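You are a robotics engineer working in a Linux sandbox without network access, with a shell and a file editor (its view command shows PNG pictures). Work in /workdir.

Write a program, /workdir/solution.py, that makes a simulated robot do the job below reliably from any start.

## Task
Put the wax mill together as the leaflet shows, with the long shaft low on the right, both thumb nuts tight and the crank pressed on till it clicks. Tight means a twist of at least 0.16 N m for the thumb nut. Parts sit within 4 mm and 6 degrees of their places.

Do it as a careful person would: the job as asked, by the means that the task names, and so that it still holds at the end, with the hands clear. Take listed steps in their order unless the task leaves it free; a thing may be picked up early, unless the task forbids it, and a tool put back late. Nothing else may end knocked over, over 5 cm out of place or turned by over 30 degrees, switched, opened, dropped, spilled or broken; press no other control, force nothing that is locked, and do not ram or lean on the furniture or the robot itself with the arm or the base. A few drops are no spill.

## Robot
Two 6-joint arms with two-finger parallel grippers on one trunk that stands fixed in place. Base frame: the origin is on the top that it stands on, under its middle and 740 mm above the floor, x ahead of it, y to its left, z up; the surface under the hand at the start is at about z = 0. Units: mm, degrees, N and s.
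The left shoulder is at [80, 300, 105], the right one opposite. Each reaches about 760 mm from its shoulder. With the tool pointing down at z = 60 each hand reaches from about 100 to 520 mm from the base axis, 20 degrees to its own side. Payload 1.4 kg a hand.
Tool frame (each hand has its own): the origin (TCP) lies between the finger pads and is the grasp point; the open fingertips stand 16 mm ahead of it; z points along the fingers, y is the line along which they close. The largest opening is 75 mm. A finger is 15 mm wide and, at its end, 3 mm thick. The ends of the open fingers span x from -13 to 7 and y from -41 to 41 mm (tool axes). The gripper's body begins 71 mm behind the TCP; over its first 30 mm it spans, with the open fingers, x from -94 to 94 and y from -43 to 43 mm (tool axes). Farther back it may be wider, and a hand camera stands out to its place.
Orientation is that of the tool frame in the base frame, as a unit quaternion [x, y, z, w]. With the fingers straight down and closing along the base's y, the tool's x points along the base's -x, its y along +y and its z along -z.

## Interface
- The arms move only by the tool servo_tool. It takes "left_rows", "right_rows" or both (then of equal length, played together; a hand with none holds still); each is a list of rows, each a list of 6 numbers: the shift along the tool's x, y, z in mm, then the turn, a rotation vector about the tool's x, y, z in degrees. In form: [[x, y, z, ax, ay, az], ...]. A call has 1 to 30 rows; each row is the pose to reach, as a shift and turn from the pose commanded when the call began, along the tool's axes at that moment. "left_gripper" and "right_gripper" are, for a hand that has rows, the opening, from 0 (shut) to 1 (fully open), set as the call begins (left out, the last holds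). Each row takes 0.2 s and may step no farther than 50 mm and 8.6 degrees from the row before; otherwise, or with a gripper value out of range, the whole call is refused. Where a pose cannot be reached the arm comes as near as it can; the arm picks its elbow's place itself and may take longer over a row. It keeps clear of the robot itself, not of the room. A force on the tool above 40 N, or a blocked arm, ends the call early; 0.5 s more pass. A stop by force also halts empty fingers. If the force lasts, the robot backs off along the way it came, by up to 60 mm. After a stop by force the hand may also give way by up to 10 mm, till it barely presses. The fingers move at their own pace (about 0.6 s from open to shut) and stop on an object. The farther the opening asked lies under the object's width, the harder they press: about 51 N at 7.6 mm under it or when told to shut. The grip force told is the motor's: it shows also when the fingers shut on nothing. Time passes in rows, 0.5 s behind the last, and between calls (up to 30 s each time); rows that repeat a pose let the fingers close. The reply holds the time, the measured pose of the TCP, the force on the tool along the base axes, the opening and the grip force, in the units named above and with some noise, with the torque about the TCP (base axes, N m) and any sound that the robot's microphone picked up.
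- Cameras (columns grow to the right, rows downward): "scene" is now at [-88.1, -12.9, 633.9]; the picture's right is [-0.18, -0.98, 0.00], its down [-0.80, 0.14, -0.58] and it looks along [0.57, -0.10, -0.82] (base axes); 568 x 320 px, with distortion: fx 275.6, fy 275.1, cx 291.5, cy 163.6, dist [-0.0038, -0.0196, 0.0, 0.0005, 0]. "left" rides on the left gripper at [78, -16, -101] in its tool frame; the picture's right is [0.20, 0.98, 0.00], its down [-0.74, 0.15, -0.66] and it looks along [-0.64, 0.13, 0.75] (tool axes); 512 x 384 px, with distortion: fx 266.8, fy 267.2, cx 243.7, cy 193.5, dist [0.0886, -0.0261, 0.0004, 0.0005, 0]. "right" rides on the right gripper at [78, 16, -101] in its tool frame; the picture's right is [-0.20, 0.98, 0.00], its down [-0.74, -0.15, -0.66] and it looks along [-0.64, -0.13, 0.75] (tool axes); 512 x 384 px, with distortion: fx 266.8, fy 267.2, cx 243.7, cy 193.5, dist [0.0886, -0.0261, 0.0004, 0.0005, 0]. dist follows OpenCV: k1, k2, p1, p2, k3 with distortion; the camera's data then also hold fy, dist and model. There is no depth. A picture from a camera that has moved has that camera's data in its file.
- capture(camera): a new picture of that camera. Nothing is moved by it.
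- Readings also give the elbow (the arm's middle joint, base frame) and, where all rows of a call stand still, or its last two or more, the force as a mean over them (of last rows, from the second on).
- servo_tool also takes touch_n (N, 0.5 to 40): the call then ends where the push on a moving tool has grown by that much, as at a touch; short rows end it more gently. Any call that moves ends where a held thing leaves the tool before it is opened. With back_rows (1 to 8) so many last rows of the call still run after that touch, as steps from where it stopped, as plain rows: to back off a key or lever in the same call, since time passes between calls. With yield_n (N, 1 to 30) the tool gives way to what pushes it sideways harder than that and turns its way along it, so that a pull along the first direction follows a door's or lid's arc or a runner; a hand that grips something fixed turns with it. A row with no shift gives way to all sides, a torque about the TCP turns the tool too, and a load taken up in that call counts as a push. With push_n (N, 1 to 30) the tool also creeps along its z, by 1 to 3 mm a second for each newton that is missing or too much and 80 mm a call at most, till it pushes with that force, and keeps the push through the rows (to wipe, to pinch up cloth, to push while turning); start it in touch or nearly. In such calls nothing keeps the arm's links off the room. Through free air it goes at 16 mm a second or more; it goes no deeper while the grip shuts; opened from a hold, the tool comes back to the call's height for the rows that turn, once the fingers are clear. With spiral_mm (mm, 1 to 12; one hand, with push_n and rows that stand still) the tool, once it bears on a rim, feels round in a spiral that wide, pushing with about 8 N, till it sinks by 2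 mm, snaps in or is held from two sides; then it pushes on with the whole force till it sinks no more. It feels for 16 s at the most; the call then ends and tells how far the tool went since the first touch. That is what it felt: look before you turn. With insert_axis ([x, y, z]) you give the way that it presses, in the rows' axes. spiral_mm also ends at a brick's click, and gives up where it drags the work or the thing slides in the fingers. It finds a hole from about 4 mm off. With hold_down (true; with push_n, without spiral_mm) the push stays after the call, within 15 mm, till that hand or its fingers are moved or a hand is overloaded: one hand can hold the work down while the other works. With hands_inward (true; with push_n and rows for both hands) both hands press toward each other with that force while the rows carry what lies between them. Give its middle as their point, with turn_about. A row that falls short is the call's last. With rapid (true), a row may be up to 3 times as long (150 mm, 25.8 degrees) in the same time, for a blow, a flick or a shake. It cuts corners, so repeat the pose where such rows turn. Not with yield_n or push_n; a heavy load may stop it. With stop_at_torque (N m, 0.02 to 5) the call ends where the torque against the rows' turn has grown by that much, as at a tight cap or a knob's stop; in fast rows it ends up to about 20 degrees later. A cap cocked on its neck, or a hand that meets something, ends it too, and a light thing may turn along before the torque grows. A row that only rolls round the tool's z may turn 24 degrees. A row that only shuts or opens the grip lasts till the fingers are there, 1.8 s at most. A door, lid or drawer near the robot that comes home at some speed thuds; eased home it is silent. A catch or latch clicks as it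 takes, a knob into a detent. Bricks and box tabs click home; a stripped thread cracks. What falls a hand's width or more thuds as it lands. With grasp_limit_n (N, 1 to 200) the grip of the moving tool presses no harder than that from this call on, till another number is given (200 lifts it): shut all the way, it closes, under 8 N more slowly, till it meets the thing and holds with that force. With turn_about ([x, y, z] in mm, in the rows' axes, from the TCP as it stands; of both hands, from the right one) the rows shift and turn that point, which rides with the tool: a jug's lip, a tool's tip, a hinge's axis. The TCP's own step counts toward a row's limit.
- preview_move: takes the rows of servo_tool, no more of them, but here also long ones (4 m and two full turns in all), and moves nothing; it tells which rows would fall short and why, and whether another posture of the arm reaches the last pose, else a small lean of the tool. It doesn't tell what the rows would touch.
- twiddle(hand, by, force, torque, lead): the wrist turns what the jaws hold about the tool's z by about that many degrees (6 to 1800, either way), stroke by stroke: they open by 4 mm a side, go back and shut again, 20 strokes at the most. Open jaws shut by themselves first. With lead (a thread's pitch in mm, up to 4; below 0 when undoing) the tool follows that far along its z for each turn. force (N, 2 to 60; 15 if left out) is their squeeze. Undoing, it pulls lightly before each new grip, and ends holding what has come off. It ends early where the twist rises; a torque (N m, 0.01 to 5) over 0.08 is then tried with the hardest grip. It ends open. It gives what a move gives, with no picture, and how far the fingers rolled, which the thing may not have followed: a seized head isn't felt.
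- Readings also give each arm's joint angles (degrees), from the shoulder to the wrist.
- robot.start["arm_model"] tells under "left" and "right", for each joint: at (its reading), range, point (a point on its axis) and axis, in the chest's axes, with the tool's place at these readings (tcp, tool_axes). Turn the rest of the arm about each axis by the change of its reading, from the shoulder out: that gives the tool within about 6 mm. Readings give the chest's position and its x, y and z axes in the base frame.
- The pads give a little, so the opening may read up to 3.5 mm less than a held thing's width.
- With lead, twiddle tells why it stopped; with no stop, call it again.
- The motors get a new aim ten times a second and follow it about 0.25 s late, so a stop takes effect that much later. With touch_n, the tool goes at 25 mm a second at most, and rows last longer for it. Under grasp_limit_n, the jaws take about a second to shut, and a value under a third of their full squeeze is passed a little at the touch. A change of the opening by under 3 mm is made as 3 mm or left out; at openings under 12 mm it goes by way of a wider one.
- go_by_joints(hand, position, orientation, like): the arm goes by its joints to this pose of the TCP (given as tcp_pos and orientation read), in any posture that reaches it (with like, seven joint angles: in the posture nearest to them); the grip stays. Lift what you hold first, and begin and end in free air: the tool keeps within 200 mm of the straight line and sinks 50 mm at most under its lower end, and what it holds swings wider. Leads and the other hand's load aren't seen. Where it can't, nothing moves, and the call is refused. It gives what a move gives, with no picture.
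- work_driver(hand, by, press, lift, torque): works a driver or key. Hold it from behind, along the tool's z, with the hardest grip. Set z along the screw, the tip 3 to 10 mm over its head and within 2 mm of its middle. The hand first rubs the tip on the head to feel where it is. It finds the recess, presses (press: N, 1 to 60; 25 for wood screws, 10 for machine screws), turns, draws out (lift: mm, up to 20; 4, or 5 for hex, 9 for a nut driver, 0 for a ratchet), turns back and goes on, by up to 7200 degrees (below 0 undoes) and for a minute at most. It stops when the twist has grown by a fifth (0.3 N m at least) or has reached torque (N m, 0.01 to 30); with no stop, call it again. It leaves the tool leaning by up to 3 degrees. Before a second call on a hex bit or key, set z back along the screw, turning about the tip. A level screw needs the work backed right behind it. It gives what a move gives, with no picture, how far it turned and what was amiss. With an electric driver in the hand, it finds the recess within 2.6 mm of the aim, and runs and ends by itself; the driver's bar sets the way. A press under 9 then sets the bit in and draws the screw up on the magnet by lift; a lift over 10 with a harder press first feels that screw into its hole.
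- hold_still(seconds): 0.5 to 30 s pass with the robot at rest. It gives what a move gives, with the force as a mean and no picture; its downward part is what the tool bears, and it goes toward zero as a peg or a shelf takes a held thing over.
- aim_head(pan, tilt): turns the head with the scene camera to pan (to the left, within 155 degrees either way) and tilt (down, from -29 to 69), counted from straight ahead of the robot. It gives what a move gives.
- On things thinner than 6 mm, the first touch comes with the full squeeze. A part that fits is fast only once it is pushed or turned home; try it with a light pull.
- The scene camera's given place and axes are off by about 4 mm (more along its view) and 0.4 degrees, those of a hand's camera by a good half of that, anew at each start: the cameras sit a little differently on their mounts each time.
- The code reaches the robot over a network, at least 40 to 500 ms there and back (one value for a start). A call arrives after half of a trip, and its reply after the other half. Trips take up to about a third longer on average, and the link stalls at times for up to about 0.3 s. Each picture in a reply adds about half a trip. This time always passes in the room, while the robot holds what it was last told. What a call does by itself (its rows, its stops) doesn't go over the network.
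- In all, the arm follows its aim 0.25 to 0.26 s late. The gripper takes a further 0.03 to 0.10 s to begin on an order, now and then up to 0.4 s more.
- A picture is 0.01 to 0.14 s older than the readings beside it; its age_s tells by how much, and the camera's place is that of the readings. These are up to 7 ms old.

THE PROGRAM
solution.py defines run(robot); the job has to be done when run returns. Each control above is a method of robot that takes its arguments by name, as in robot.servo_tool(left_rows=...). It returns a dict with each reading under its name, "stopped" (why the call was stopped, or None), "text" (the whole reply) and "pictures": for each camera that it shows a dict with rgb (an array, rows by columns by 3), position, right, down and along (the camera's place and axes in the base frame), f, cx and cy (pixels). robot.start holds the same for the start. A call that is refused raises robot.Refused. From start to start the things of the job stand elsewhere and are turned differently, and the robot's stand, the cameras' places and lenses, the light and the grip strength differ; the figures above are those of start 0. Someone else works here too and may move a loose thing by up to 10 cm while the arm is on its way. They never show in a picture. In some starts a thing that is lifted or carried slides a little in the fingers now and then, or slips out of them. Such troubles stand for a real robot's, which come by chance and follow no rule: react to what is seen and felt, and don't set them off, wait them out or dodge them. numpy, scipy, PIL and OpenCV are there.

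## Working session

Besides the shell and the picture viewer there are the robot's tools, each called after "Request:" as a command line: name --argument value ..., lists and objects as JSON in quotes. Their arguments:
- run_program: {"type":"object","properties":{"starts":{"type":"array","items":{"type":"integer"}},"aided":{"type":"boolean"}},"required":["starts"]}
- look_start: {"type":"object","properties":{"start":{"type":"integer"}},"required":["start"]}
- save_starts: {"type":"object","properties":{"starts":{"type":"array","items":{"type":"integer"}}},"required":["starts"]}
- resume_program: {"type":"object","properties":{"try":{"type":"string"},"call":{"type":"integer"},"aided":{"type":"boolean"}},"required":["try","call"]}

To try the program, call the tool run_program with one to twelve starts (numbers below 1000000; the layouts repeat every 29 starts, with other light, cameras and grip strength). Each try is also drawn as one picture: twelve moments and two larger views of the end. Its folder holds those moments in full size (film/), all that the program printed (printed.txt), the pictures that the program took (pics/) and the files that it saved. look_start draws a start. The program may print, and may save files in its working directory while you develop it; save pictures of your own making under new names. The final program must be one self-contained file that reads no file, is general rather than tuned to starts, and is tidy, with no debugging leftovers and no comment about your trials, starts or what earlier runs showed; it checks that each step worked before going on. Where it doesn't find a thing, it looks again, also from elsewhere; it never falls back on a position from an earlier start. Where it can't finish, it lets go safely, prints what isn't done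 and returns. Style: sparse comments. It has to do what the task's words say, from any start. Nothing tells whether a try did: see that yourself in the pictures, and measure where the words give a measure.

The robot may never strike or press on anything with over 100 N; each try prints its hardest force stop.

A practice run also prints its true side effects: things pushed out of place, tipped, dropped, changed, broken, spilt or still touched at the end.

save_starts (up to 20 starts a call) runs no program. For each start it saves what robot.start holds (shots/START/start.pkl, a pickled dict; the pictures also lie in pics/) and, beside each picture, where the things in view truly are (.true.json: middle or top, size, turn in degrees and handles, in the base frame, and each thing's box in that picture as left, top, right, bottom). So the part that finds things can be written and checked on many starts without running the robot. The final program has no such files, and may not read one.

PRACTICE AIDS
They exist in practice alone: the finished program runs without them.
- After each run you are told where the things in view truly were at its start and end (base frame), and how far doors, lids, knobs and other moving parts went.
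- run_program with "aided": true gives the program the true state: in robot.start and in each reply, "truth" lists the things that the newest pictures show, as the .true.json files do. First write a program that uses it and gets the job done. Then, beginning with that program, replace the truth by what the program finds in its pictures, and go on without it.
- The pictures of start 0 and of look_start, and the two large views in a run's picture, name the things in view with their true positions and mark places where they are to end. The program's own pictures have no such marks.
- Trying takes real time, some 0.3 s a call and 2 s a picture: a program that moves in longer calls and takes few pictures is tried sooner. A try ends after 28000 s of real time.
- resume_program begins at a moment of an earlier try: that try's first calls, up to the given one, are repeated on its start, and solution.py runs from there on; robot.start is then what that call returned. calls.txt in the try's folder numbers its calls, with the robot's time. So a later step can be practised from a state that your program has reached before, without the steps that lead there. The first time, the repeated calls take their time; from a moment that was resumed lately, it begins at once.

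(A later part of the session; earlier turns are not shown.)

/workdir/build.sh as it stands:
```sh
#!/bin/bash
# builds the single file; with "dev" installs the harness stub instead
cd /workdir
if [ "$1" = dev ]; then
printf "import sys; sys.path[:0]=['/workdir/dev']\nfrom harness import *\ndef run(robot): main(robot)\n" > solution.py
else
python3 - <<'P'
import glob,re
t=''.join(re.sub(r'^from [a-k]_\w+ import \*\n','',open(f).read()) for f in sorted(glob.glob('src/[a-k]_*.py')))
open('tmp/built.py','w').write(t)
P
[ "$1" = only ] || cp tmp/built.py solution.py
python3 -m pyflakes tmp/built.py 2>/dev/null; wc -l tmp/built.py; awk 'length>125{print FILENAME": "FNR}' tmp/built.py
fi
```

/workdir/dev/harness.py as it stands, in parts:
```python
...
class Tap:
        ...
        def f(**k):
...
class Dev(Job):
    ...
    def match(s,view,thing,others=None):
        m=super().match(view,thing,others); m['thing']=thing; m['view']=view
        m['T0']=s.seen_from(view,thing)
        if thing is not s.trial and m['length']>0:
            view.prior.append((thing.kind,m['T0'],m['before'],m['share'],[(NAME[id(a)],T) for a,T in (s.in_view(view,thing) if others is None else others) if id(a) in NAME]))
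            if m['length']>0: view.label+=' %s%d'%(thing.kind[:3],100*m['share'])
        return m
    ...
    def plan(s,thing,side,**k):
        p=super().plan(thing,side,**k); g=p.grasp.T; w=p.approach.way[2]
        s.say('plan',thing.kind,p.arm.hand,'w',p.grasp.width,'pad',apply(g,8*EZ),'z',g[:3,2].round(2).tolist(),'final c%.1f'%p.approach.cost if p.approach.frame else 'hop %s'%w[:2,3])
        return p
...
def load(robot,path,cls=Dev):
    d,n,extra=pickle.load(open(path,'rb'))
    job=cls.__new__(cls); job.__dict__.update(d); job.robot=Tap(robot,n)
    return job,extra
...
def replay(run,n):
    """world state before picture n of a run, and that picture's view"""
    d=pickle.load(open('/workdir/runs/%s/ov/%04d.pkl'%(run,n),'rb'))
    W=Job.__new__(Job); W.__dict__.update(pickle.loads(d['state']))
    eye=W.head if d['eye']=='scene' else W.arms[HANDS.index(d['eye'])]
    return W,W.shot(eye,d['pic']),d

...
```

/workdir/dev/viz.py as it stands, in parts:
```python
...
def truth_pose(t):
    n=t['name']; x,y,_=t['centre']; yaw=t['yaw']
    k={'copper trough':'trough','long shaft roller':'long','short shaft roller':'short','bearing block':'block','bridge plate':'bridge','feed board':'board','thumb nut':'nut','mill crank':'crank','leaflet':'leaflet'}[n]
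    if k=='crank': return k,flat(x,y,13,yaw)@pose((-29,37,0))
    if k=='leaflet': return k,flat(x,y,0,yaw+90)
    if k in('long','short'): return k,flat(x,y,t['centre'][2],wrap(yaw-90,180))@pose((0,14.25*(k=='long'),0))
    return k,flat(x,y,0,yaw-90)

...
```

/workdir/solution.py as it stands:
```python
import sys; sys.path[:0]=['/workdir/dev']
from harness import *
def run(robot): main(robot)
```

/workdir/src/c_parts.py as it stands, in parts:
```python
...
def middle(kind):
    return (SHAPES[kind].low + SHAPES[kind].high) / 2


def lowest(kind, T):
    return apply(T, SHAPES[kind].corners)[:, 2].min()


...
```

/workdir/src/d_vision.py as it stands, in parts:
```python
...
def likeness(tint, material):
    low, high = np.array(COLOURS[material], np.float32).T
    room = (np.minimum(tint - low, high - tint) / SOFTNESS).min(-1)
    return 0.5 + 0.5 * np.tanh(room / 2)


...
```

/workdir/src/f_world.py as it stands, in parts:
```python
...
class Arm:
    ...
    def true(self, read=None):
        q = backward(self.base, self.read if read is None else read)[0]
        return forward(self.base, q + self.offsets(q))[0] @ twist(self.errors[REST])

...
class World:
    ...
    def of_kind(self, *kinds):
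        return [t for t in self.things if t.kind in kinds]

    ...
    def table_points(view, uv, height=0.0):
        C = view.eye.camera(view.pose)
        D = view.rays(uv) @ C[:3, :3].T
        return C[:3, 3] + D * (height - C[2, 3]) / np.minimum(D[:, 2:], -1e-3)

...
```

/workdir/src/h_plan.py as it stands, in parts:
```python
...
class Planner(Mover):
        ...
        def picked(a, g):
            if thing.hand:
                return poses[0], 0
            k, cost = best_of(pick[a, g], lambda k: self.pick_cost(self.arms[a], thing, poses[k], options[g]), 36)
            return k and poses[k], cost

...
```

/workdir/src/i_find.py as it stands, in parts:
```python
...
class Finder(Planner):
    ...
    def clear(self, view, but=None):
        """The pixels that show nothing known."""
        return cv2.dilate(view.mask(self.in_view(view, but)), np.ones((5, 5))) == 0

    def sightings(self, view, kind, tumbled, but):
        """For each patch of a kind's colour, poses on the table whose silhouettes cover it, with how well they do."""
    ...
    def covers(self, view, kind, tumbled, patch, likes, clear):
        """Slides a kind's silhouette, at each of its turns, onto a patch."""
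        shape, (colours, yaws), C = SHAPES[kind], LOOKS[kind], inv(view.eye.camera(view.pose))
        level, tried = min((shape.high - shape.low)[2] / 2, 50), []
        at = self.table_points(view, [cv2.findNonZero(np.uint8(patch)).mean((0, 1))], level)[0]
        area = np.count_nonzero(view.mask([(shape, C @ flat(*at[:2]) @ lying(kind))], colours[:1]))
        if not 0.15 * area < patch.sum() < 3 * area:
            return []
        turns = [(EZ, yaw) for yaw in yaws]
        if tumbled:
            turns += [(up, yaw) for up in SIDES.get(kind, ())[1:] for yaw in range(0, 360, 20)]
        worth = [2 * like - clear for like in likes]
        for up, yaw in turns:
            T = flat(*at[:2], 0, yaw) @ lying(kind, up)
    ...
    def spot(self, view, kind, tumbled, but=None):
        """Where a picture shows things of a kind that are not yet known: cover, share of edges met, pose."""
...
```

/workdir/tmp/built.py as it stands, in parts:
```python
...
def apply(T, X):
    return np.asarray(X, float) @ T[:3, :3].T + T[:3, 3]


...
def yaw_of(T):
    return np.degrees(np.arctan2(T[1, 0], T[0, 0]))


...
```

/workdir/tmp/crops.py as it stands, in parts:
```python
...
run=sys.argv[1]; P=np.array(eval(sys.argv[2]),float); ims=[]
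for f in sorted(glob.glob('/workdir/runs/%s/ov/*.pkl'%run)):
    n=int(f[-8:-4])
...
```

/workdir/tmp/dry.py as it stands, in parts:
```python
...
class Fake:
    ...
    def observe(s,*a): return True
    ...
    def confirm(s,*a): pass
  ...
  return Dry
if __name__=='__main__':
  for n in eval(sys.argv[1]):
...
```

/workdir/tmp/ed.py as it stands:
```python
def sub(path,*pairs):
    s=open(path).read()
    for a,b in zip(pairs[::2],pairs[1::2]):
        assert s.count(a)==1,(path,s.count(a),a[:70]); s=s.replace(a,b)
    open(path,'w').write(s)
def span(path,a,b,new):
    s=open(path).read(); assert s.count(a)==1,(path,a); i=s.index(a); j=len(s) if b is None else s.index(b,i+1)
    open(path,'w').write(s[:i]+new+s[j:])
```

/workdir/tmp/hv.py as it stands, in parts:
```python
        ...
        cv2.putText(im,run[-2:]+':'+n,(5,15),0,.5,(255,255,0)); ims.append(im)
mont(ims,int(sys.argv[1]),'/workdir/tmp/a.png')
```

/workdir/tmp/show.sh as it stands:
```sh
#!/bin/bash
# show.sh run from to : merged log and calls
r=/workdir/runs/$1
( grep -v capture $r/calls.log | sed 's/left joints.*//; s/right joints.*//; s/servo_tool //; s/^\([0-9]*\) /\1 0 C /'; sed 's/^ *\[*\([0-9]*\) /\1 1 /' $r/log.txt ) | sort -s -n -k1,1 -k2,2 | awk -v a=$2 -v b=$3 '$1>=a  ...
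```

```bash
cd /workdir && cat > dev/cbench.py <<'E'
# replays the looks before a pick through confirm
from harness import *
from multiprocessing import Pool
def fix(W):
    for t in W.things:
        t.shape=SHAPES[t.kind]
        if not hasattr(t,'tumbled'): t.tumbled=t.kind in W.fallen
    W.trial.tumbled=False
def one(f):
    d=pickle.load(open(f,'rb'))
    if d['eye']=='scene' or not d.get('truth') or 'state' not in d: return
    st=pickle.loads(d['state']); arm=st['arms'][HANDS.index(d['eye'])]
    if arm.load or not st.get('attempt'): return
    ts=[t for t in st['things'] if t.plan and t.plan.arm is arm and not t.placed and not t.hand and norm((t.plan.picked@t.plan.grasp.T-st['attempt'][1])[:3,3])<1]
    if not ts: return
    run,n=f.split('/')[1],int(f[-8:-4]); W,v,d=replay(run,n); fix(W); arm=v.eye
    t=W.things[st['things'].index(ts[0])]
    if lowest(t.kind,t.T)>4: return
    close=norm((arm.true()-W.attempt[1])[:3,3])<28
    def look(a):
        W.observe(v,W.frame); return [v]
    W.look_at_mill=look; T0=t.T; t0=time.process_time()
    try: W.confirm(arm,t,close); ok=True
    except Trouble: ok=False
    c=apply(t.T,middle(t.kind)); tr=[x for x in d['truth'] if truth_pose(x)[0]==t.kind]
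    x=min(tr,key=lambda x:norm(c-x['centre'])) if tr else None
    err=norm((c-x['centre'])[:2]) if x else -1; err0=norm((apply(T0,middle(t.kind))-x['centre'])[:2]) if x else -1
    return run[4:],n,t.kind,close,ok,round(err0),round(err),t.tumbled,T0[2,:3].round(1).tolist(),t.T[2,:3].round(1).tolist(),x and x['tilt'],round(time.process_time()-t0,1),round(100*W.match(v,t)['share'])
if __name__=='__main__':
    fs=sorted(glob.glob('runs/%s/ov/*.pkl'%sys.argv[1]))
    with Pool(2) as p: R=[r for r in p.map(one,fs,20) if r]
    print(len(R),'time',np.mean([r[-2] for r in R]),'err',np.percentile([r[6] for r in R],[50,90,99]))
    for r in R:
        if not r[4] or r[6]>17 or r[5]>25 or r[7] or r[-1]<38: print(*r)
E
time ./py dev/cbench.py '019_*' | cut -c1-130
```

```text
313 time 1.530031948881789 err [ 6.  14.  43.5]
start0 215 bridge False True 17 14 True [-0.0, 0.0, 1.0] [-0.2, 0.0, 1.0] 9 2.1 79
start0 217 bridge False False 61 61 True [0.0, 0.0, 1.0] [0.0, 0.0, 1.0] 9 2.2 24
start0 222 bridge False True 18 14 True [-0.0, 0.0, 1.0] [-0.2, 0.0, 1.0] 9 2.5 78
start0 224 bridge True True 9 13 True [0.0, 0.0, 1.0] [-0.2, 0.0, 1.0] 9 1.2 67
start0 249 bridge False True 15 13 True [0.0, -0.0, 1.0] [0.2, -0.0, 1.0] 9 2.3 77
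start0 251 bridge True True 10 14 True [0.0, -0.0, 1.0] [0.2, -0.0, 1.0] 9 0.8 68
start0 265 bridge False True 15 14 True [0.0, 0.0, 1.0] [0.2, -0.0, 1.0] 9 2.5 77
start0 267 bridge True True 10 14 True [0.0, -0.0, 1.0] [0.2, -0.0, 1.0] 9 1.2 66
start0 281 bridge False True 15 13 True [0.0, 0.0, 1.0] [0.2, -0.0, 1.0] 9 2.4 78
start0 283 bridge True True 13 14 True [0.0, -0.0, 1.0] [0.1, 0.1, 1.0] 9 0.9 54
start0 297 bridge False True 16 14 True [-0.0, -0.0, 1.0] [-0.2, 0.0, 1.0] 9 2.3 77
start0 299 bridge True True 13 14 True [-0.0, 0.0, 1.0] [-0.2, 0.0, 1.0] 9 0.9 65
start0 324 bridge False True 14 14 True [0.0, 0.0, 1.0] [-0.2, 0.0, 1.0] 9 2.3 77
start0 326 bridge True True 8 14 True [0.0, -0.0, 1.0] [-0.2, 0.0, 1.0] 9 0.8 68
start0 340 bridge False True 14 14 True [-0.0, -0.0, 1.0] [-0.2, 0.0, 1.0] 9 2.2 79
start0 342 bridge True True 13 14 True [-0.0, 0.0, 1.0] [-0.2, 0.0, 1.0] 9 0.7 69
start12 452 nut False True 30 9 False [-0.0, 0.0, 1.0] [-0.0, -0.0, 1.0] 0 1.2 75
start12 454 nut True True 30 17 False [0.0, 0.0, 1.0] [-0.0, -0.0, 1.0] 0 0.5 75
start12 471 nut False True 41 9 False [-0.0, -0.0, 1.0] [-0.0, -0.0, 1.0] 0 1.2 74
start12 487 nut False True 41 9 False [-0.0, -0.0, 1.0] [-0.0, -0.0, 1.0] 0 1.3 78
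start12 575 nut True True 26 23 False [-0.0, -0.0, 1.0] [-0.0, -0.0, 1.0] 0 0.6 78
start19 401 nut False True 15 13 True [-0.0, -0.0, 1.0] [0.0, -0.0, 1.0] 0 4.2 71
start19 403 nut True True 14 14 True [-0.0, -0.0, 1.0] [-0.0, -0.0, 1.0] 0 0.4 66
start19 416 nut False True 13 13 True [-0.0, -0.0, 1.0] [-0.0, -0.0, 1.0] 0 3.3 73
start19 418 nut True True 13 11 True [-0.0, 0.0, 1.0] [-0.0, 0.0, 1.0] 0 0.4 67
start19 537 nut False True 15 16 True [-0.0, 0.0, -1.0] [0.0, -0.0, -1.0] 0 4.0 81
start19 539 nut True True 16 16 True [0.0, -0.0, -1.0] [-0.0, -0.0, -1.0] 0 0.3 70
start19 553 nut False True 9 8 True [-1.0, -0.0, -0.0] [1.0, 0.0, 0.0] 90 5.1 71
start19 556 nut False True 8 8 True [1.0, -0.0, 0.0] [1.0, -0.0, 0.0] 90 5.8 51
start19 649 nut False True 6 8 True [1.0, 0.0, -0.0] [1.0, -0.0, 0.0] 90 6.1 71
start19 652 nut False True 8 8 True [1.0, -0.0, 0.0] [1.0, -0.0, 0.0] 90 4.3 52
start19 676 nut False True 10 9 True [1.0, -0.0, 0.0] [1.0, -0.0, 0.0] 90 5.0 52
start19 678 nut True True 10 8 True [1.0, -0.0, 0.0] [1.0, -0.0, 0.0] 90 0.7 54
start19 747 nut False True 9 9 True [1.0, -0.0, -0.0] [1.0, -0.0, 0.0] 90 3.3 61
start19 749 nut True False 10 10 True [1.0, -0.0, 0.0] [1.0, -0.0, 0.0] 90 0.9 29
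start19 782 nut False True 6 8 True [1.0, 0.0, -0.0] [1.0, -0.0, 0.0] 90 5.2 69
start19 785 nut False True 8 8 True [1.0, -0.0, 0.0] [1.0, -0.0, 0.0] 90 4.9 56
start19 787 nut True True 8 7 True [1.0, -0.0, 0.0] [1.0, -0.0, 0.0] 90 0.7 48
start3 32 trough False True 3 2 True [-0.0, 0.0, -1.0] [0.2, -0.0, -1.0] 11 3.5 67
start3 34 trough True True 5 1 True [0.0, 0.0, -1.0] [0.2, -0.0, -1.0] 11 1.0 72
start3 46 trough False True 4 2 True [0.0, -0.0, -1.0] [0.0, 0.0, -1.0] 0 2.2 87
start3 48 trough True True 2 1 True [0.0, 0.0, -1.0] [0.0, 0.0, -1.0] 0 0.5 91
start3 62 trough False True 15 4 True [-0.0, 1.0, 0.0] [-0.0, 1.0, 0.0] 90 3.8 47
start3 66 trough False True 4 1 True [0.0, 1.0, -0.0] [0.0, 1.0, -0.0] 90 3.8 69
start3 68 trough True True 1 1 True [0.0, 1.0, -0.0] [0.0, 1.0, -0.0] 90 1.0 71
start3 72 trough False True 16 1 True [0.0, 1.0, 0.0] [0.0, 1.0, 0.0] 90 5.6 33
start3 75 trough False True 2 1 True [0.0, 1.0, -0.0] [-0.0, 1.0, 0.0] 90 4.3 73
start3 77 trough True True 3 2 True [-0.0, 1.0, 0.0] [-0.0, 1.0, 0.0] 90 0.8 55
start3 80 trough False True 17 5 True [1.0, -0.0, 0.0] [-0.0, 1.0, -0.0] 90 5.4 76
start3 82 trough True True 64 66 True [1.0, 0.0, -0.0] [1.0, 0.0, -0.0] 0 1.8 52
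start3 88 trough False True 2 1 True [0.0, 0.0, 1.0] [0.0, 0.0, 1.0] 0 4.2 69
start3 90 trough True True 1 1 True [0.0, 0.0, 1.0] [0.0, 0.0, 1.0] 0 0.6 65
start5 47 trough False True 4 3 True [0.0, -0.0, 1.0] [0.0, -0.0, 1.0] 0 4.2 68
start5 49 trough True True 3 3 True [0.0, -0.0, 1.0] [0.0, -0.0, 1.0] 0 0.7 69
start5 527 board False True 5 5 True [0.0, -0.0, 1.0] [-0.0, -0.0, 1.0] 180 1.3 79
start5 529 board True True 5 5 True [-0.0, -0.0, 1.0] [-0.0, -0.0, 1.0] 180 0.7 71
start7 55 trough False True 6 5 True [0.0, 0.0, 1.0] [0.0, -0.0, 1.0] 0 3.7 70
start7 57 trough True True 5 5 True [0.0, -0.0, 1.0] [0.0, -0.0, 1.0] 0 0.7 64
start7 226 block False True 88 11 False [0.0, -0.0, 1.0] [-0.0, 0.0, 1.0] 0 1.5 82
start7 275 bridge False True 5 6 True [0.0, -0.0, 1.0] [-0.0, 0.0, 1.0] 0 1.8 79
start7 277 bridge True True 6 7 True [-0.0, 0.0, 1.0] [-0.0, 0.0, 1.0] 0 0.6 67
start7 541 board False True 46 46 False [-0.0, 0.0, 1.0] [-0.0, 0.0, 1.0] 0 1.0 51
start7 543 board True True 46 46 False [-0.0, 0.0, 1.0] [-0.0, 0.0, 1.0] 0 0.8 41
start7 591 board False True 3 3 True [0.0, -0.0, 1.0] [-0.0, -0.0, 1.0] 180 1.4 66
start7 593 board True True 3 3 True [-0.0, -0.0, 1.0] [0.0, -0.0, 1.0] 180 0.6 71
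start8 47 trough False True 4 20 False [-0.0, 0.0, 1.0] [-0.0, 0.0, 1.0] 0 1.1 71
start8 49 trough False True 23 21 False [-0.0, -0.0, 1.0] [-0.0, -0.0, 1.0] 0 1.3 73
start8 51 trough True True 21 19 False [-0.0, -0.0, 1.0] [-0.0, 0.0, 1.0] 0 0.4 77
start8 354 bridge False True 77 25 False [0.0, -0.0, 1.0] [0.0, 0.0, 1.0] 0 1.4 52
start8 358 bridge False True 43 3 False [0.0, 0.0, 1.0] [0.0, 0.0, 1.0] 0 1.6 67
start8 397 nut False True 4 3 True [-0.0, 0.0, 1.0] [-0.0, -0.0, 1.0] 0 5.2 64
start8 399 nut True True 3 2 True [-0.0, -0.0, 1.0] [-0.0, -0.0, 1.0] 0 0.3 58
start8 412 nut False True 6 7 True [0.0, 0.0, 1.0] [-0.0, -0.0, 1.0] 0 5.2 68
start8 414 nut True True 8 7 True [-0.0, -0.0, 1.0] [-0.0, 0.0, 1.0] 0 0.4 62
start8 655 nut False True 17 2 True [0.0, -0.0, -1.0] [0.1, -0.1, -1.0] 0 3.7 57
start9 838 crank False True 2 1 True [0.0, -0.0, -1.0] [-0.0, 0.0, -1.0] 90 3.8 58
start9 840 crank True True 1 1 True [-0.0, 0.0, -1.0] [-0.0, 0.0, -1.0] 90 0.5 56
start9 852 crank False True 3 4 True [0.0, -0.0, -1.0] [0.0, 0.0, -1.0] 90 5.1 69
start9 854 crank True True 4 4 True [0.0, -0.0, -1.0] [0.0, -0.0, -1.0] 90 0.6 69
real	4m38.224s
user	8m48.329s
sys	0m5.530s
```

```bash
cd /workdir && cat > tmp/t.py <<'E'
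from cbench import *
W,v,d=replay('019_start7',541); fix(W)
t=W.of_kind('board')[0]
print(t.T[:3,3],yaw_of(t.T))
for tr in W.sightings(v,'board',False,t): print([(round(c,2),T[:2,3].round(),round(yaw_of(T))) for c,T in tr[:3]])
for c,s,T in W.spot(v,'board',False,t): print(c,s,T[:3,3])
L=likeness(v.tint,'brown')*W.clear(v,t)
cv2.imwrite('tmp/a.png',np.hstack([np.uint8(v.rgb[:,:,::-1]),np.uint8(np.dstack([L]*3)*255)]))
print(v.tint[120:200:10,230])
E
./py tmp/t.py; bash tmp/show.sh 019_start0 210 300 "frame sh\| C \|bridge sh\|track\|route" | cut -c1-150
```

```text
[508.9 139.1  -0. ] 67.39223493551857
[(np.float64(0.41), array([607., 106.]), 72), (np.float64(0.33), array([613., 115.]), 84), (np.float64(0.3), array([603.,  85.]), 60)]
0.40960244784257943 0.293696054832458 [607.5 100.3   0. ]
[[ 0.3 -0.2 -1.1]
 [ 0.3 -0.1 -1. ]
 [ 0.3 -0.2 -1.1]
 [ 0.3 -0.1 -1.4]
 [ 0.2 -0.1 -1.5]
 [ 0.3  0.  -1.6]
 [ 0.2 -0.1 -1.6]
 [ 0.2 -0.1 -1.3]]
210  402s] TROUBLE the bridge slipped out of the fingers ['travel', 'run_free', 'play', 'call']
213  406s] add bridge [ 495. -173.1] -1 up [0. 0. 1.] True
213  406s] plan bridge right w 13.6 pad [ 0. 0. 20.] z [0.0, 0.71, -0.71] final c0.0
215  412s] plan bridge right w 13.6 pad [ 0. 0. 20.] z [0.0, 0.71, -0.71] final c0.0
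217  417s] TROUBLE the bridge is not where it was ['fetch', 'pick', 'stays', 'confirm']
220  424s] add bridge [ 495.3 -173. ] -1 up [0. 0. 1.] True
220  424s] plan bridge right w 13.6 pad [ 0. 0. 20.] z [0.0, 0.71, -0.71] final c0.0
224  434s] TROUBLE the bridge is not where it was ['fetch', 'pick', 'stays', 'confirm']
228  446s] add bridge [ 499.2 -165.8] -2 up [ 0. -0. 1.] False
228  446s] add crank [ 307.8 -240.3] -18 up [0. 0. 1.] True
230  451s] add bridge [ 488.2 -169.3] 4 up [ 0. -0. 1.] False
230  451s] add nut [ 270.6 -480.9] 0 up [ 0. -0. 1.] True
230  451s] add nut [ 353.4 -465.8] 0 up [ 0. -0. 1.] True
232  455s] add bridge [ 491.4 -159. ] -1 up [-0. -0. 1.] False
234  460s] add bridge [ 544.1 -234.1] 83 up [-0. -0. 1.] False
236  465s] add bridge [ 493.2 -161.6] 176 up [ 0. -0. 1.] True
247  488s] add board [461.6 -91.4] 165 up [-0. -0. 1.] True
247  488s] plan bridge right w 13.6 pad [ 0. 0. 20.] z [0.0, 0.71, -0.71] final c0.0
251  499s] TROUBLE the bridge is not where it was ['fetch', 'pick', 'stays', 'confirm']
255  511s] add bridge [ 501.1 -159.9] -3 up [ 0. -0. 1.] False
257  514s] add bridge [ 492.9 -164.2] -4 up [-0. 0. 1.] False
259  518s] add bridge [ 498.2 -154.4] 177 up [ 0. -0. 1.] False
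261  522s] add bridge [ 504.7 -171.4] 171 up [-0. -0. 1.] False
263  527s] add bridge [ 496.2 -155.4] 174 up [ 0. -0. 1.] True
263  527s] plan bridge right w 13.6 pad [ 0. 0. 20.] z [0.0, 0.71, -0.71] final c0.0
267  539s] TROUBLE the bridge is not where it was ['fetch', 'pick', 'stays', 'confirm']
271  550s] add bridge [ 503.4 -156.4] -5 up [-0. -0. 1.] False
273  553s] add bridge [ 497.7 -160.2] -9 up [ 0. -0. 1.] False
275  557s] add bridge [ 498. -149.6] -5 up [ 0. -0. 1.] False
277  562s] add bridge [ 546.9 -230.8] 80 up [-0. 0. 1.] False
279  566s] add bridge [ 500.2 -152.7] 172 up [-0. -0. 1.] True
279  566s] plan bridge right w 13.6 pad [ 0. 0. 20.] z [0.0, 0.71, -0.71] final c0.0
283  578s] TROUBLE the bridge is not where it was ['fetch', 'pick', 'stays', 'confirm']
287  589s] add bridge [ 504.1 -155. ] -6 up [-0. 0. 1.] False
289  592s] add bridge [ 498.1 -158.3] -10 up [ 0. -0. 1.] False
293  601s] add bridge [ 547.1 -227.6] 79 up [-0. 0. 1.] False
295  606s] add bridge [ 501.2 -151. ] -9 up [ 0. -0. 1.] True
295  606s] plan bridge right w 13.6 pad [ 0. 0. 20.] z [0.0, 0.71, -0.71] final c0.0
299  619s] TROUBLE the bridge is not where it was ['fetch', 'pick', 'stays', 'confirm']
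```

View /workdir/tmp/a.png

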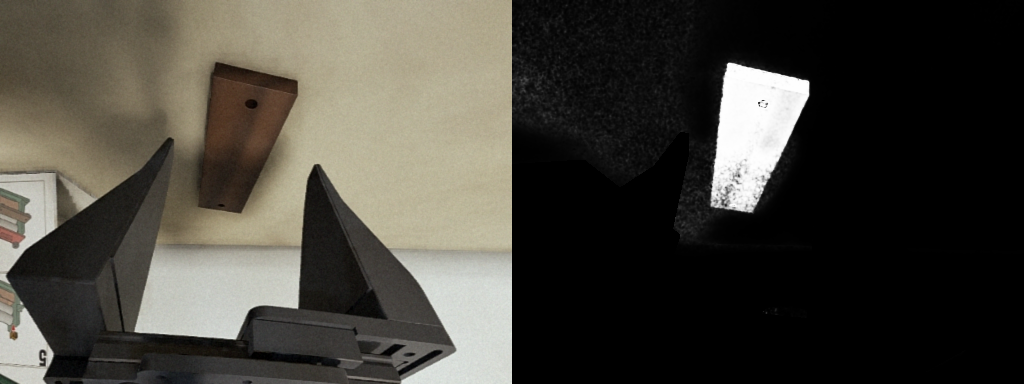

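```bash
cd /workdir && cat > tmp/e.py <<'E'
from ed import *
sub('src/i_find.py',"""        at = self.table_points(view, [cv2.findNonZero(np.uint8(patch)).mean((0, 1))], level)[0]
""","""        X = self.table_points(view, cv2.findNonZero(np.uint8(patch))[::3], level)
        at = np.average(X, 0, np.minimum(apply(C, X)[:, 2], 1000) ** 3)
""")
E
./py tmp/e.py; ./py tmp/t.py | head -4; time ./py dev/beval.py board,bridge,trough,nut,crank,block 4
```

```text
[508.9 139.1  -0. ] 67.39223493551857
[(np.float64(0.83), array([563., 121.]), 72), (np.float64(0.77), array([561., 114.]), 60), (np.float64(0.62), array([565., 129.]), 84)]
0.834762756088133 0.7913724857468027 [561.6 119.5   0. ]
[[ 0.3 -0.2 -1.1]
board  head       n 86 hit  99  99  97  94  false  52  15   0   0  askew   1   1   0
board  hand steep n 16 hit 100 100 100  94  false   7   2   1   1  askew   0   0   0
board  hand flat  n 15 hit  67  67  67  60  false   0   0   0   0  askew   0   0   0
   time 0.43
bridge head       n 70 hit 100 100 100 100  false   0   0   0   0  askew   0   0   0
bridge hand steep n  5 hit 100 100 100 100  false   2   2   2   1  askew   0   0   0
bridge hand flat  n 22 hit  91  91  86  86  false   0   0   0   0  askew   0   0   0
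   time 0.37
trough head       n 68 hit 100  97  94  91  false   0   0   0   0  askew   0   0   0
trough hand steep n 14 hit  93  86  86  71  false   0   0   0   0  askew   1   1   1
trough hand flat  n  6 hit  83  83  83  67  false   0   0   0   0  askew   0   0   0
   time 0.45
nut    head       n125 hit  99  99  98  96  false  91  32   8   1  askew   0   0   0
nut    hand steep n 32 hit  97  97  94  72  false  54  13  10   8  askew   8   8   5
nut    hand flat  n101 hit  89  89  86  85  false   0   0   0   0  askew   0   0   0
   time 0.39
crank  head       n104 hit  95  95  95  90  false 159  12   1   0  askew   0   0   0
crank  hand steep n 32 hit  97  97  97  72  false  22   0   0   0  askew   0   0   0
crank  hand flat  n 27 hit  78  70  56  52  false   0   0   0   0  askew   0   0   0
   time 2.30
block  head       n157 hit  97  96  95  95  false  54  26   5   1  askew   6   5   3
block  hand steep n 55 hit  98  96  96  89  false  12   8   3   1  askew   7   7   7
block  hand flat  n 37 hit  76  76  76  73  false   0   0   0   0  askew   0   0   0
   time 0.72
real	6m7.568s
user	11m52.673s
sys	0m4.654s
```

```bash
cd /workdir && cat dev/bview.py | head -20; ./py dev/bview.py "r['k']=='nut' and not r['tp'] and r['elev']>.5 and r['cover']*r['share']>.33"
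```

```text
# bview.py "python condition on r, s=cover*share"
from bench import *
from viz import mont
R=pickle.load(open('/workdir/tmp/res.pkl','rb')); cases=pickle.load(open('/workdir/tmp/cases.pkl','rb')); ims=[]
rs=[r for r in R if eval(sys.argv[1],dict(r,s=r['cover']*r['share'],near=r.get('near')))]; print(len(rs))
for r in rs[::max(1,len(rs)//30)][:32]:
    c=cases[r['i']]; W,v=world(c); k=r['k']; T=inv(v.eye.camera(v.pose))@r['T']
    uv=v.project(apply(T,SHAPES[k].corners)); x,y=uv.mean(0).astype(int); h=int(max(np.ptp(uv,axis=0).max()*.9,22))
    im=cv2.resize(cut(np.uint8(255*(v.rgb[:,:,::-1]/255)**0.7),x-h,y-h,2*h,2*h),(220,220),interpolation=cv2.INTER_CUBIC)
    e=v.outline(SHAPES[k],T,[],2)
    for p in (e['uv'] if e else []): cv2.circle(im,tuple(int(a) for a in (p-(x-h,y-h)+.5)*110/h),1,(0,255,0) if r['tp'] else (0,0,255),-1)
    if c['eye']!='scene': im=im[::-1,::-1].copy()
    cv2.putText(im,'%s:%d%s %s %d/%d'%((c['run'] or 'shot').replace('_start','.'),c['n'],c['eye'][0],k[:3],100*r['cover'],100*r['share']),(2,12),0,.4,(255,0,0)); ims.append(im)
mont(ims,8,'/workdir/tmp/a.png')Traceback (most recent call last):
  File "/workdir/dev/bview.py", line 5, in <module>
    rs=[r for r in R if eval(sys.argv[1],dict(r,s=r['cover']*r['share'],near=r.get('near')))]; print(len(rs))
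                        ~~~~^^^^^^^^^^^^^^^^^^^^^^^^^^^^^^^^^^^^^^^^^^^^^^^^^^^^^^^^^^^^^^^^
  File "<string>", line 1, in <module>
NameError: name 'r' is not defined
```

View /workdir/tmp/a.png

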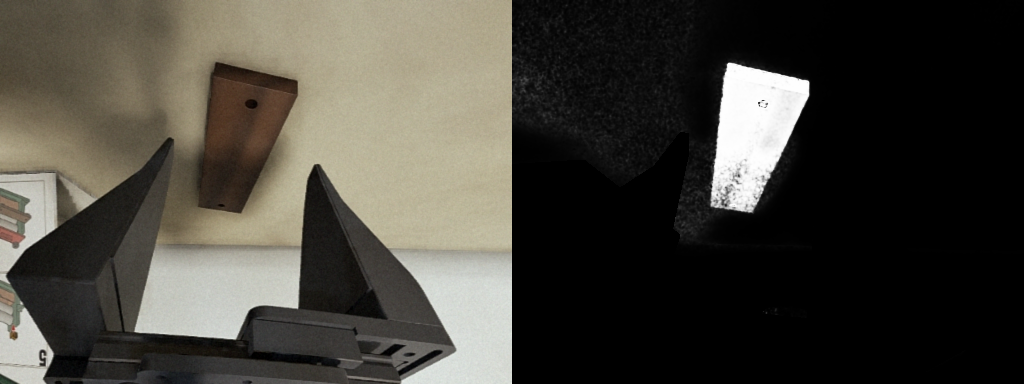

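```bash
cd /workdir && ./py dev/bview.py "k in ('nut','block') and not tp and s>.33"
```

```text
46
```

View /workdir/tmp/a.png

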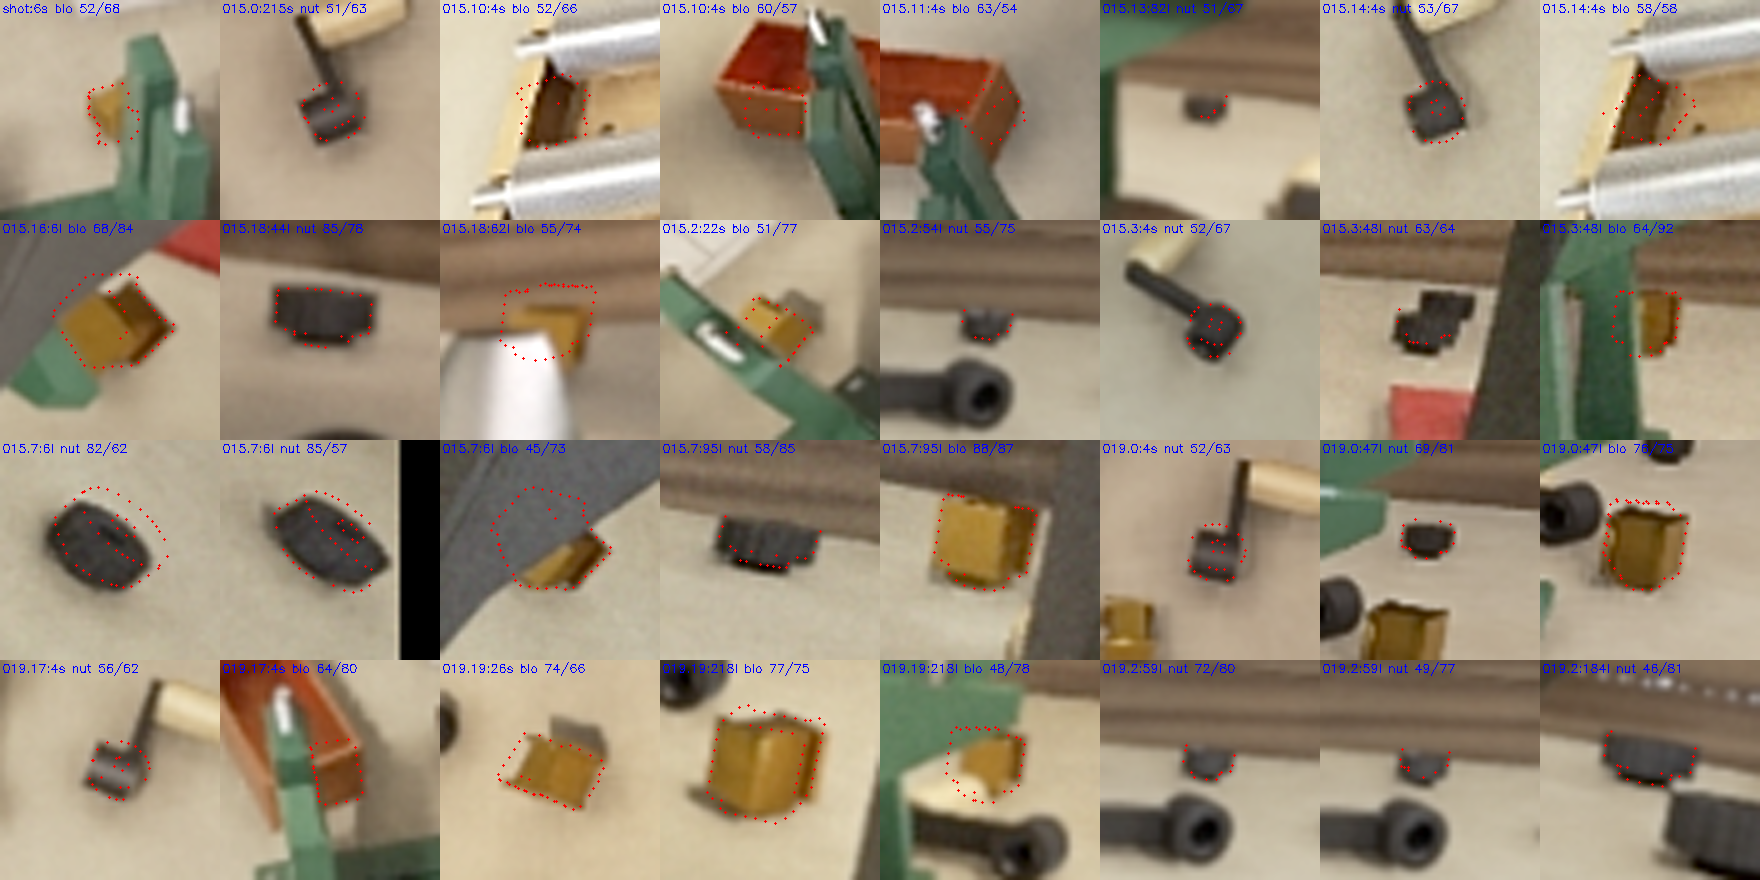

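```bash
cd /workdir && ./build.sh
```

```text
2257 tmp/built.py
```

Request:
run_program --starts '[30]'

```text
start 30: the program ran to its end; ended at 1618 s after 883 calls; force stops 3, the hardest at 45 N; side effects: none; picture: runs/021_start30/film.png
truly, at the start (base frame, mm): copper trough middle [534.0, 35.0, 23.0], turned -168.0 degrees; long shaft roller middle [268.0, 275.0, 30.0], turned 90.0 degrees; short shaft roller middle [358.0, 290.0, 30.0], turned -90.0 degrees; bearing block middle [174.0, -251.0, 15.0], turned -24.0 degrees; bearing block middle [365.0, -481.0, 15.0], turned -16.0 degrees; bridge plate middle [461.0, -222.0, 14.0], turned 113.0 degrees; feed board middle [188.0, -113.0, 6.0], turned -22.0 degrees; thumb nut middle [384.0, -364.0, 9.0], turned -39.0 degrees; mill crank middle [318.0, -258.0, 13.0], turned 17.0 degrees; leaflet middle [644.0, -262.0, 133.0], turned -91.0 degrees
truly, at the end (base frame, mm): copper trough middle [347.0, 0.0, 35.0], turned -90.0 degrees; long shaft roller middle [348.0, -15.0, 90.0], turned -180.0 degrees; short shaft roller middle [348.0, -1.0, 134.0], turned 0.0 degrees; bearing block middle [348.0, -71.0, 157.0], turned 90.0 degrees; bridge plate middle [349.0, 0.0, 186.0], turned 90.0 degrees; feed board middle [280.0, 0.0, 108.0], turned -90.0 degrees; thumb nut middle [372.0, 71.0, 189.0], turned 40.0 degrees; thumb nut middle [324.0, -71.0, 189.0], turned -54.0 degrees; mill crank middle [347.0, -131.0, 61.0], turned 180.0 degrees; leaflet middle [644.0, -262.0, 133.0], turned -91.0 degrees
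Trying again: the trough is no longer held as it was.
Trying again: the nut has slid in the fingers.
Trying again: the crank did not click.
Trying again: the crank did not click.
Trying again: the crank did not click.
The mill is assembled.
```

View /workdir/runs/021_start30/film.png

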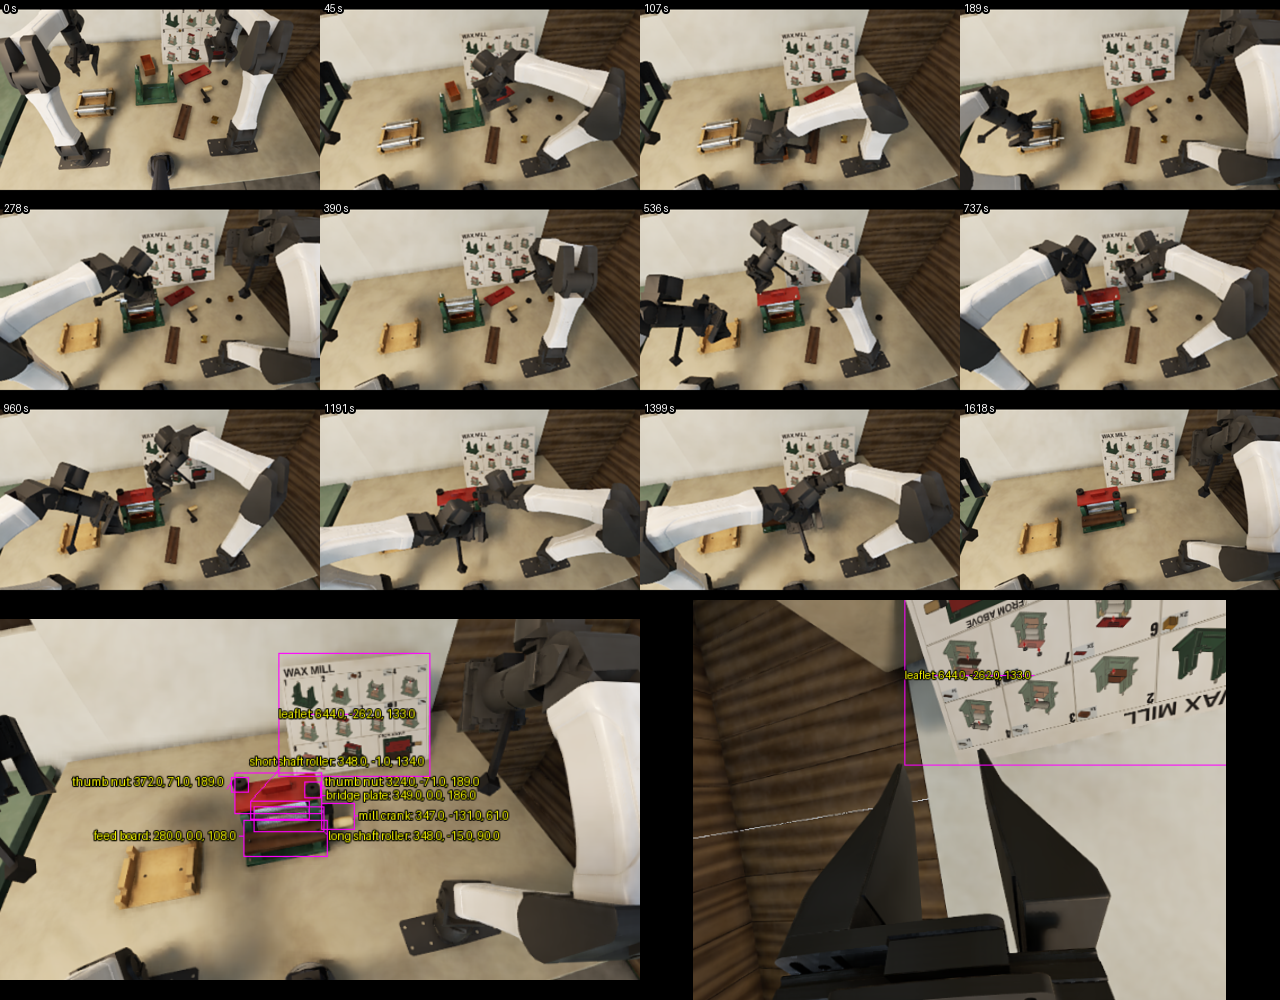

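```bash
cd /workdir; cp solution.py tmp/fallback_021.py; grep -n -i "stop\|heard\|leant" runs/021_start30/calls.txt | cut -c1-200 | head -30; sed -n 1,3p runs/021_start30/calls.txt | cut -c1-300
```

```text
1 2.8 s servo_tool
2 5.5 s servo_tool
3 6.8 s aim_head
```

```bash
cd /workdir && ls -ld --time-style=full-iso runs/02*; ls -l --time-style=full-iso runs/021_start30 | head; ls -l --time-style=full-iso runs/021_start30/pics | sed -n '2p;100p;300p;$p'; ls runs/021_start30/pics | wc -l; uptime; df -h /workdir | tail -1; ps aux --sort=-%cpu | head -4
```

```text
drwxr-xr-x 4 agent agent 4096 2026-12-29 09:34:30.550988935 +0000 runs/021_start30
total 1572
-rw-r--r-- 1 agent agent   19348 1970-01-01 00:00:00.000000000 +0000 calls.txt
drwxr-xr-x 2 agent agent    4096 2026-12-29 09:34:30.214988924 +0000 film
-rw-r--r-- 1 agent agent 1421741 1970-01-01 00:00:00.000000000 +0000 film.png
drwxr-xr-x 2 agent agent   36864 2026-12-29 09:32:16.069994142 +0000 pics
-rw-r--r-- 1 agent agent     241 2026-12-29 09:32:30.486984797 +0000 printed.txt
-rw-r--r-- 1 agent agent  112892 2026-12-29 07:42:44.242757806 +0000 solution.py
-rw-r--r-- 1 agent agent    272 1970-01-01 00:00:00.000000000 +0000 000_left.json
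-rw-r--r-- 1 agent agent    273 1970-01-01 00:00:00.000000000 +0000 133_right.json
-rw-r--r-- 1 agent agent    275 1970-01-01 00:00:00.000000000 +0000 340_right.json
-rw-r--r-- 1 agent agent 316348 1970-01-01 00:00:00.000000000 +0000 938_right.png
802
 09:37:09 up  7:09,  0 users,  load average: 0.51, 0.44, 0.27
/dev/vda        252G  8.8G   73G  11% /
USER       PID %CPU %MEM    VSZ   RSS TTY      STAT START   TIME COMMAND
root         1  0.8  0.3  67480 13276 ?        S<Ll 02:27   3:31 /process_api --firecracker-init --addr 0.0.0.0:2024 --max-ws-buffer-size 32768 --block-local-connections --log-vsock-port 5002 --control-vsock-port 5001 --listen-vsock-port 2024 --tcp-readiness-only --auth-required
root      5150  0.6  0.0      0     0 ?        I    09:32   0:01 [kworker/0:2-virtio_vsock]
```

```bash
cd /workdir && awk '$2>1100 && $2<1290 {printf "%s:%s:%s ", $1,$2,substr($4,1,1)}' runs/021_start30/calls.txt; echo; ls runs/021_start30/pics | grep png | sed -n '250,300p' | tr "\n" " "; cat runs/021_start30/pics/340_right.json
```

```text
554:1107.3:s 555:1111.4:s 556:1111.6:c 557:1119.8:s 558:1120.0:c 559:1121.9:s 560:1123.0:s 561:1124.2:s 562:1124.4:c 563:1129.6:s 564:1135.0:s 565:1135.1:c 566:1135.4:c 567:1139.2:s 568:1139.3:c 569:1139.6:c 570:1143.4:s 571:1143.5:c 572:1143.8:c 573:1147.4:s 574:1147.6:c 575:1147.8:c 576:1151.5:s 577:1151.6:c 578:1151.9:c 579:1155.9:s 580:1156.0:c 581:1156.3:c 582:1160.2:s 583:1160.4:c 584:1160.7:c 585:1165.2:s 586:1165.3:c 587:1165.6:c 588:1169.9:s 589:1170.0:c 590:1170.3:c 591:1174.2:s 592:1174.4:c 593:1174.6:c 594:1178.8:s 595:1179.0:c 596:1179.2:c 597:1183.0:s 598:1183.2:c 599:1183.5:c 600:1187.3:s 601:1187.5:c 602:1187.8:c 603:1191.5:s 604:1191.6:c 605:1191.9:c 606:1195.7:s 607:1195.8:c 608:1196.1:c 609:1200.0:s 610:1200.1:c 611:1200.4:c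 612:1204.3:s 613:1204.4:c 614:1204.7:c 615:1208.4:s 616:1208.6:c 617:1208.8:c 618:1212.7:s 619:1212.8:c 620:1213.0:c 621:1217.0:s 622:1217.1:c 623:1217.4:c 624:1220.8:s 625:1222.3:s 626:1229.3:s 627:1233.8:s 628:1233.9:c 629:1236.7:s 630:1237.5:s 631:1238.6:s 632:1240.0:s 633:1242.4:s 634:1242.5:c 635:1248.5:s 636:1248.7:c 637:1250.0:s 638:1251.2:s 639:1252.5:s 640:1252.6:c 641:1257.9:s 642:1262.2:s 643:1262.4:c 644:1262.6:c 645:1265.9:s 646:1266.0:c 647:1266.3:c 648:1270.1:s 649:1270.2:c 650:1270.5:c 651:1273.8:s 652:1274.0:c 653:1274.2:c 654:1277.7:s 655:1277.8:c 656:1278.0:c 657:1281.9:s 658:1282.1:c 659:1282.3:c 660:1286.1:s 661:1286.3:c 662:1286.5:c 
650_left.png 652_right.png 653_left.png 656_right.png 657_left.png 659_right.png 660_left.png 662_right.png 663_left.png 665_right.png 666_left.png 668_right.png 669_left.png 671_right.png 672_left.png 674_right.png 675_left.png 680_right.png 686_right.png 688_right.png 692_right.png 696_right.png 697_left.png 699_right.png 700_left.png 702_right.png 703_left.png 705_right.png 706_left.png 708_right.png 709_left.png 711_right.png 712_left.png 714_right.png 715_left.png 717_right.png 718_left.png 720_right.png 721_left.png 723_right.png 724_left.png 726_right.png 727_left.png 729_right.png 730_left.png 732_right.png 733_left.png 735_right.png 736_left.png 738_right.png 739_left.png {"position": [377.2, -51.6, 236.3], "right": [-0.9964, -0.0573, 0.0628], "down": [0.0608, 0.0371, 0.9975], "along": [-0.0595, 0.9977, -0.0335], "f": 266.8, "cx": 243.7, "cy": 193.5, "fy": 267.2, "dist": [0.0886, -0.0261, 0.0004, 0.0005, 0], "model": "radial", "age_s": 0.041}
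```

```bash
cd /workdir && ls runs/021_start30/pics | grep png | sed -n '300,401p' | tr "\n" " " | sed 's/_right.png/r/g; s/_left.png/l/g'; python3 -c "
import cv2,numpy as np
ims=[]
for n in ['632_right','633_left','644_right','645_left','671_right','672_left']:
    im=cv2.imread('runs/021_start30/pics/%s.png'%n)
    if im is None: print('no',n); continue
    im=np.uint8(255*(im/255)**.7)[::-1,::-1].copy(); cv2.putText(im,n,(5,15),0,.5,(255,255,0)); ims.append(im)
cv2.imwrite('tmp/a.png',np.vstack([np.hstack(ims[0::2]),np.hstack(ims[1::2])]))"
```

```text
739l 741r 742l 745r 746l 748r 749l 751r 752l 754r 755l 757r 758l 760r 761l 766r 772r 774r 778r 781r 782l 784r 785l 787r 788l 791r 792l 794r 795l 797r 798l 800r 801l 803r 804l 806r 807l 809r 810l 812r 813l 815r 816l 818r 819l 821r 822l 824r 825l 830r 837_scene.png 839r 841r 845r 848r 849l 851r 852l 854r 855l 857r 858l 860r 861l 863r 864l 866r 867l 869r 870l 872r 873l 875r 876l 878r 879l 881r 882l 884r 885l 888r 889l 891r 892l 894r 895l 897r 898l 900r 901l 903r 904l 906r 907l 909r 910l 914r 915l 918r 927r 929r 938r no 632_right
no 633_left
no 644_right
no 645_left[ WARN:0@0.061] global loadsave.cpp:275 findDecoder imread_('runs/021_start30/pics/632_right.png'): can't open/read file: check file path/integrity
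[ WARN:0@0.061] global loadsave.cpp:275 findDecoder imread_('runs/021_start30/pics/633_left.png'): can't open/read file: check file path/integrity
[ WARN:0@0.061] global loadsave.cpp:275 findDecoder imread_('runs/021_start30/pics/644_right.png'): can't open/read file: check file path/integrity
[ WARN:0@0.061] global loadsave.cpp:275 findDecoder imread_('runs/021_start30/pics/645_left.png'): can't open/read file: check file path/integrity
```

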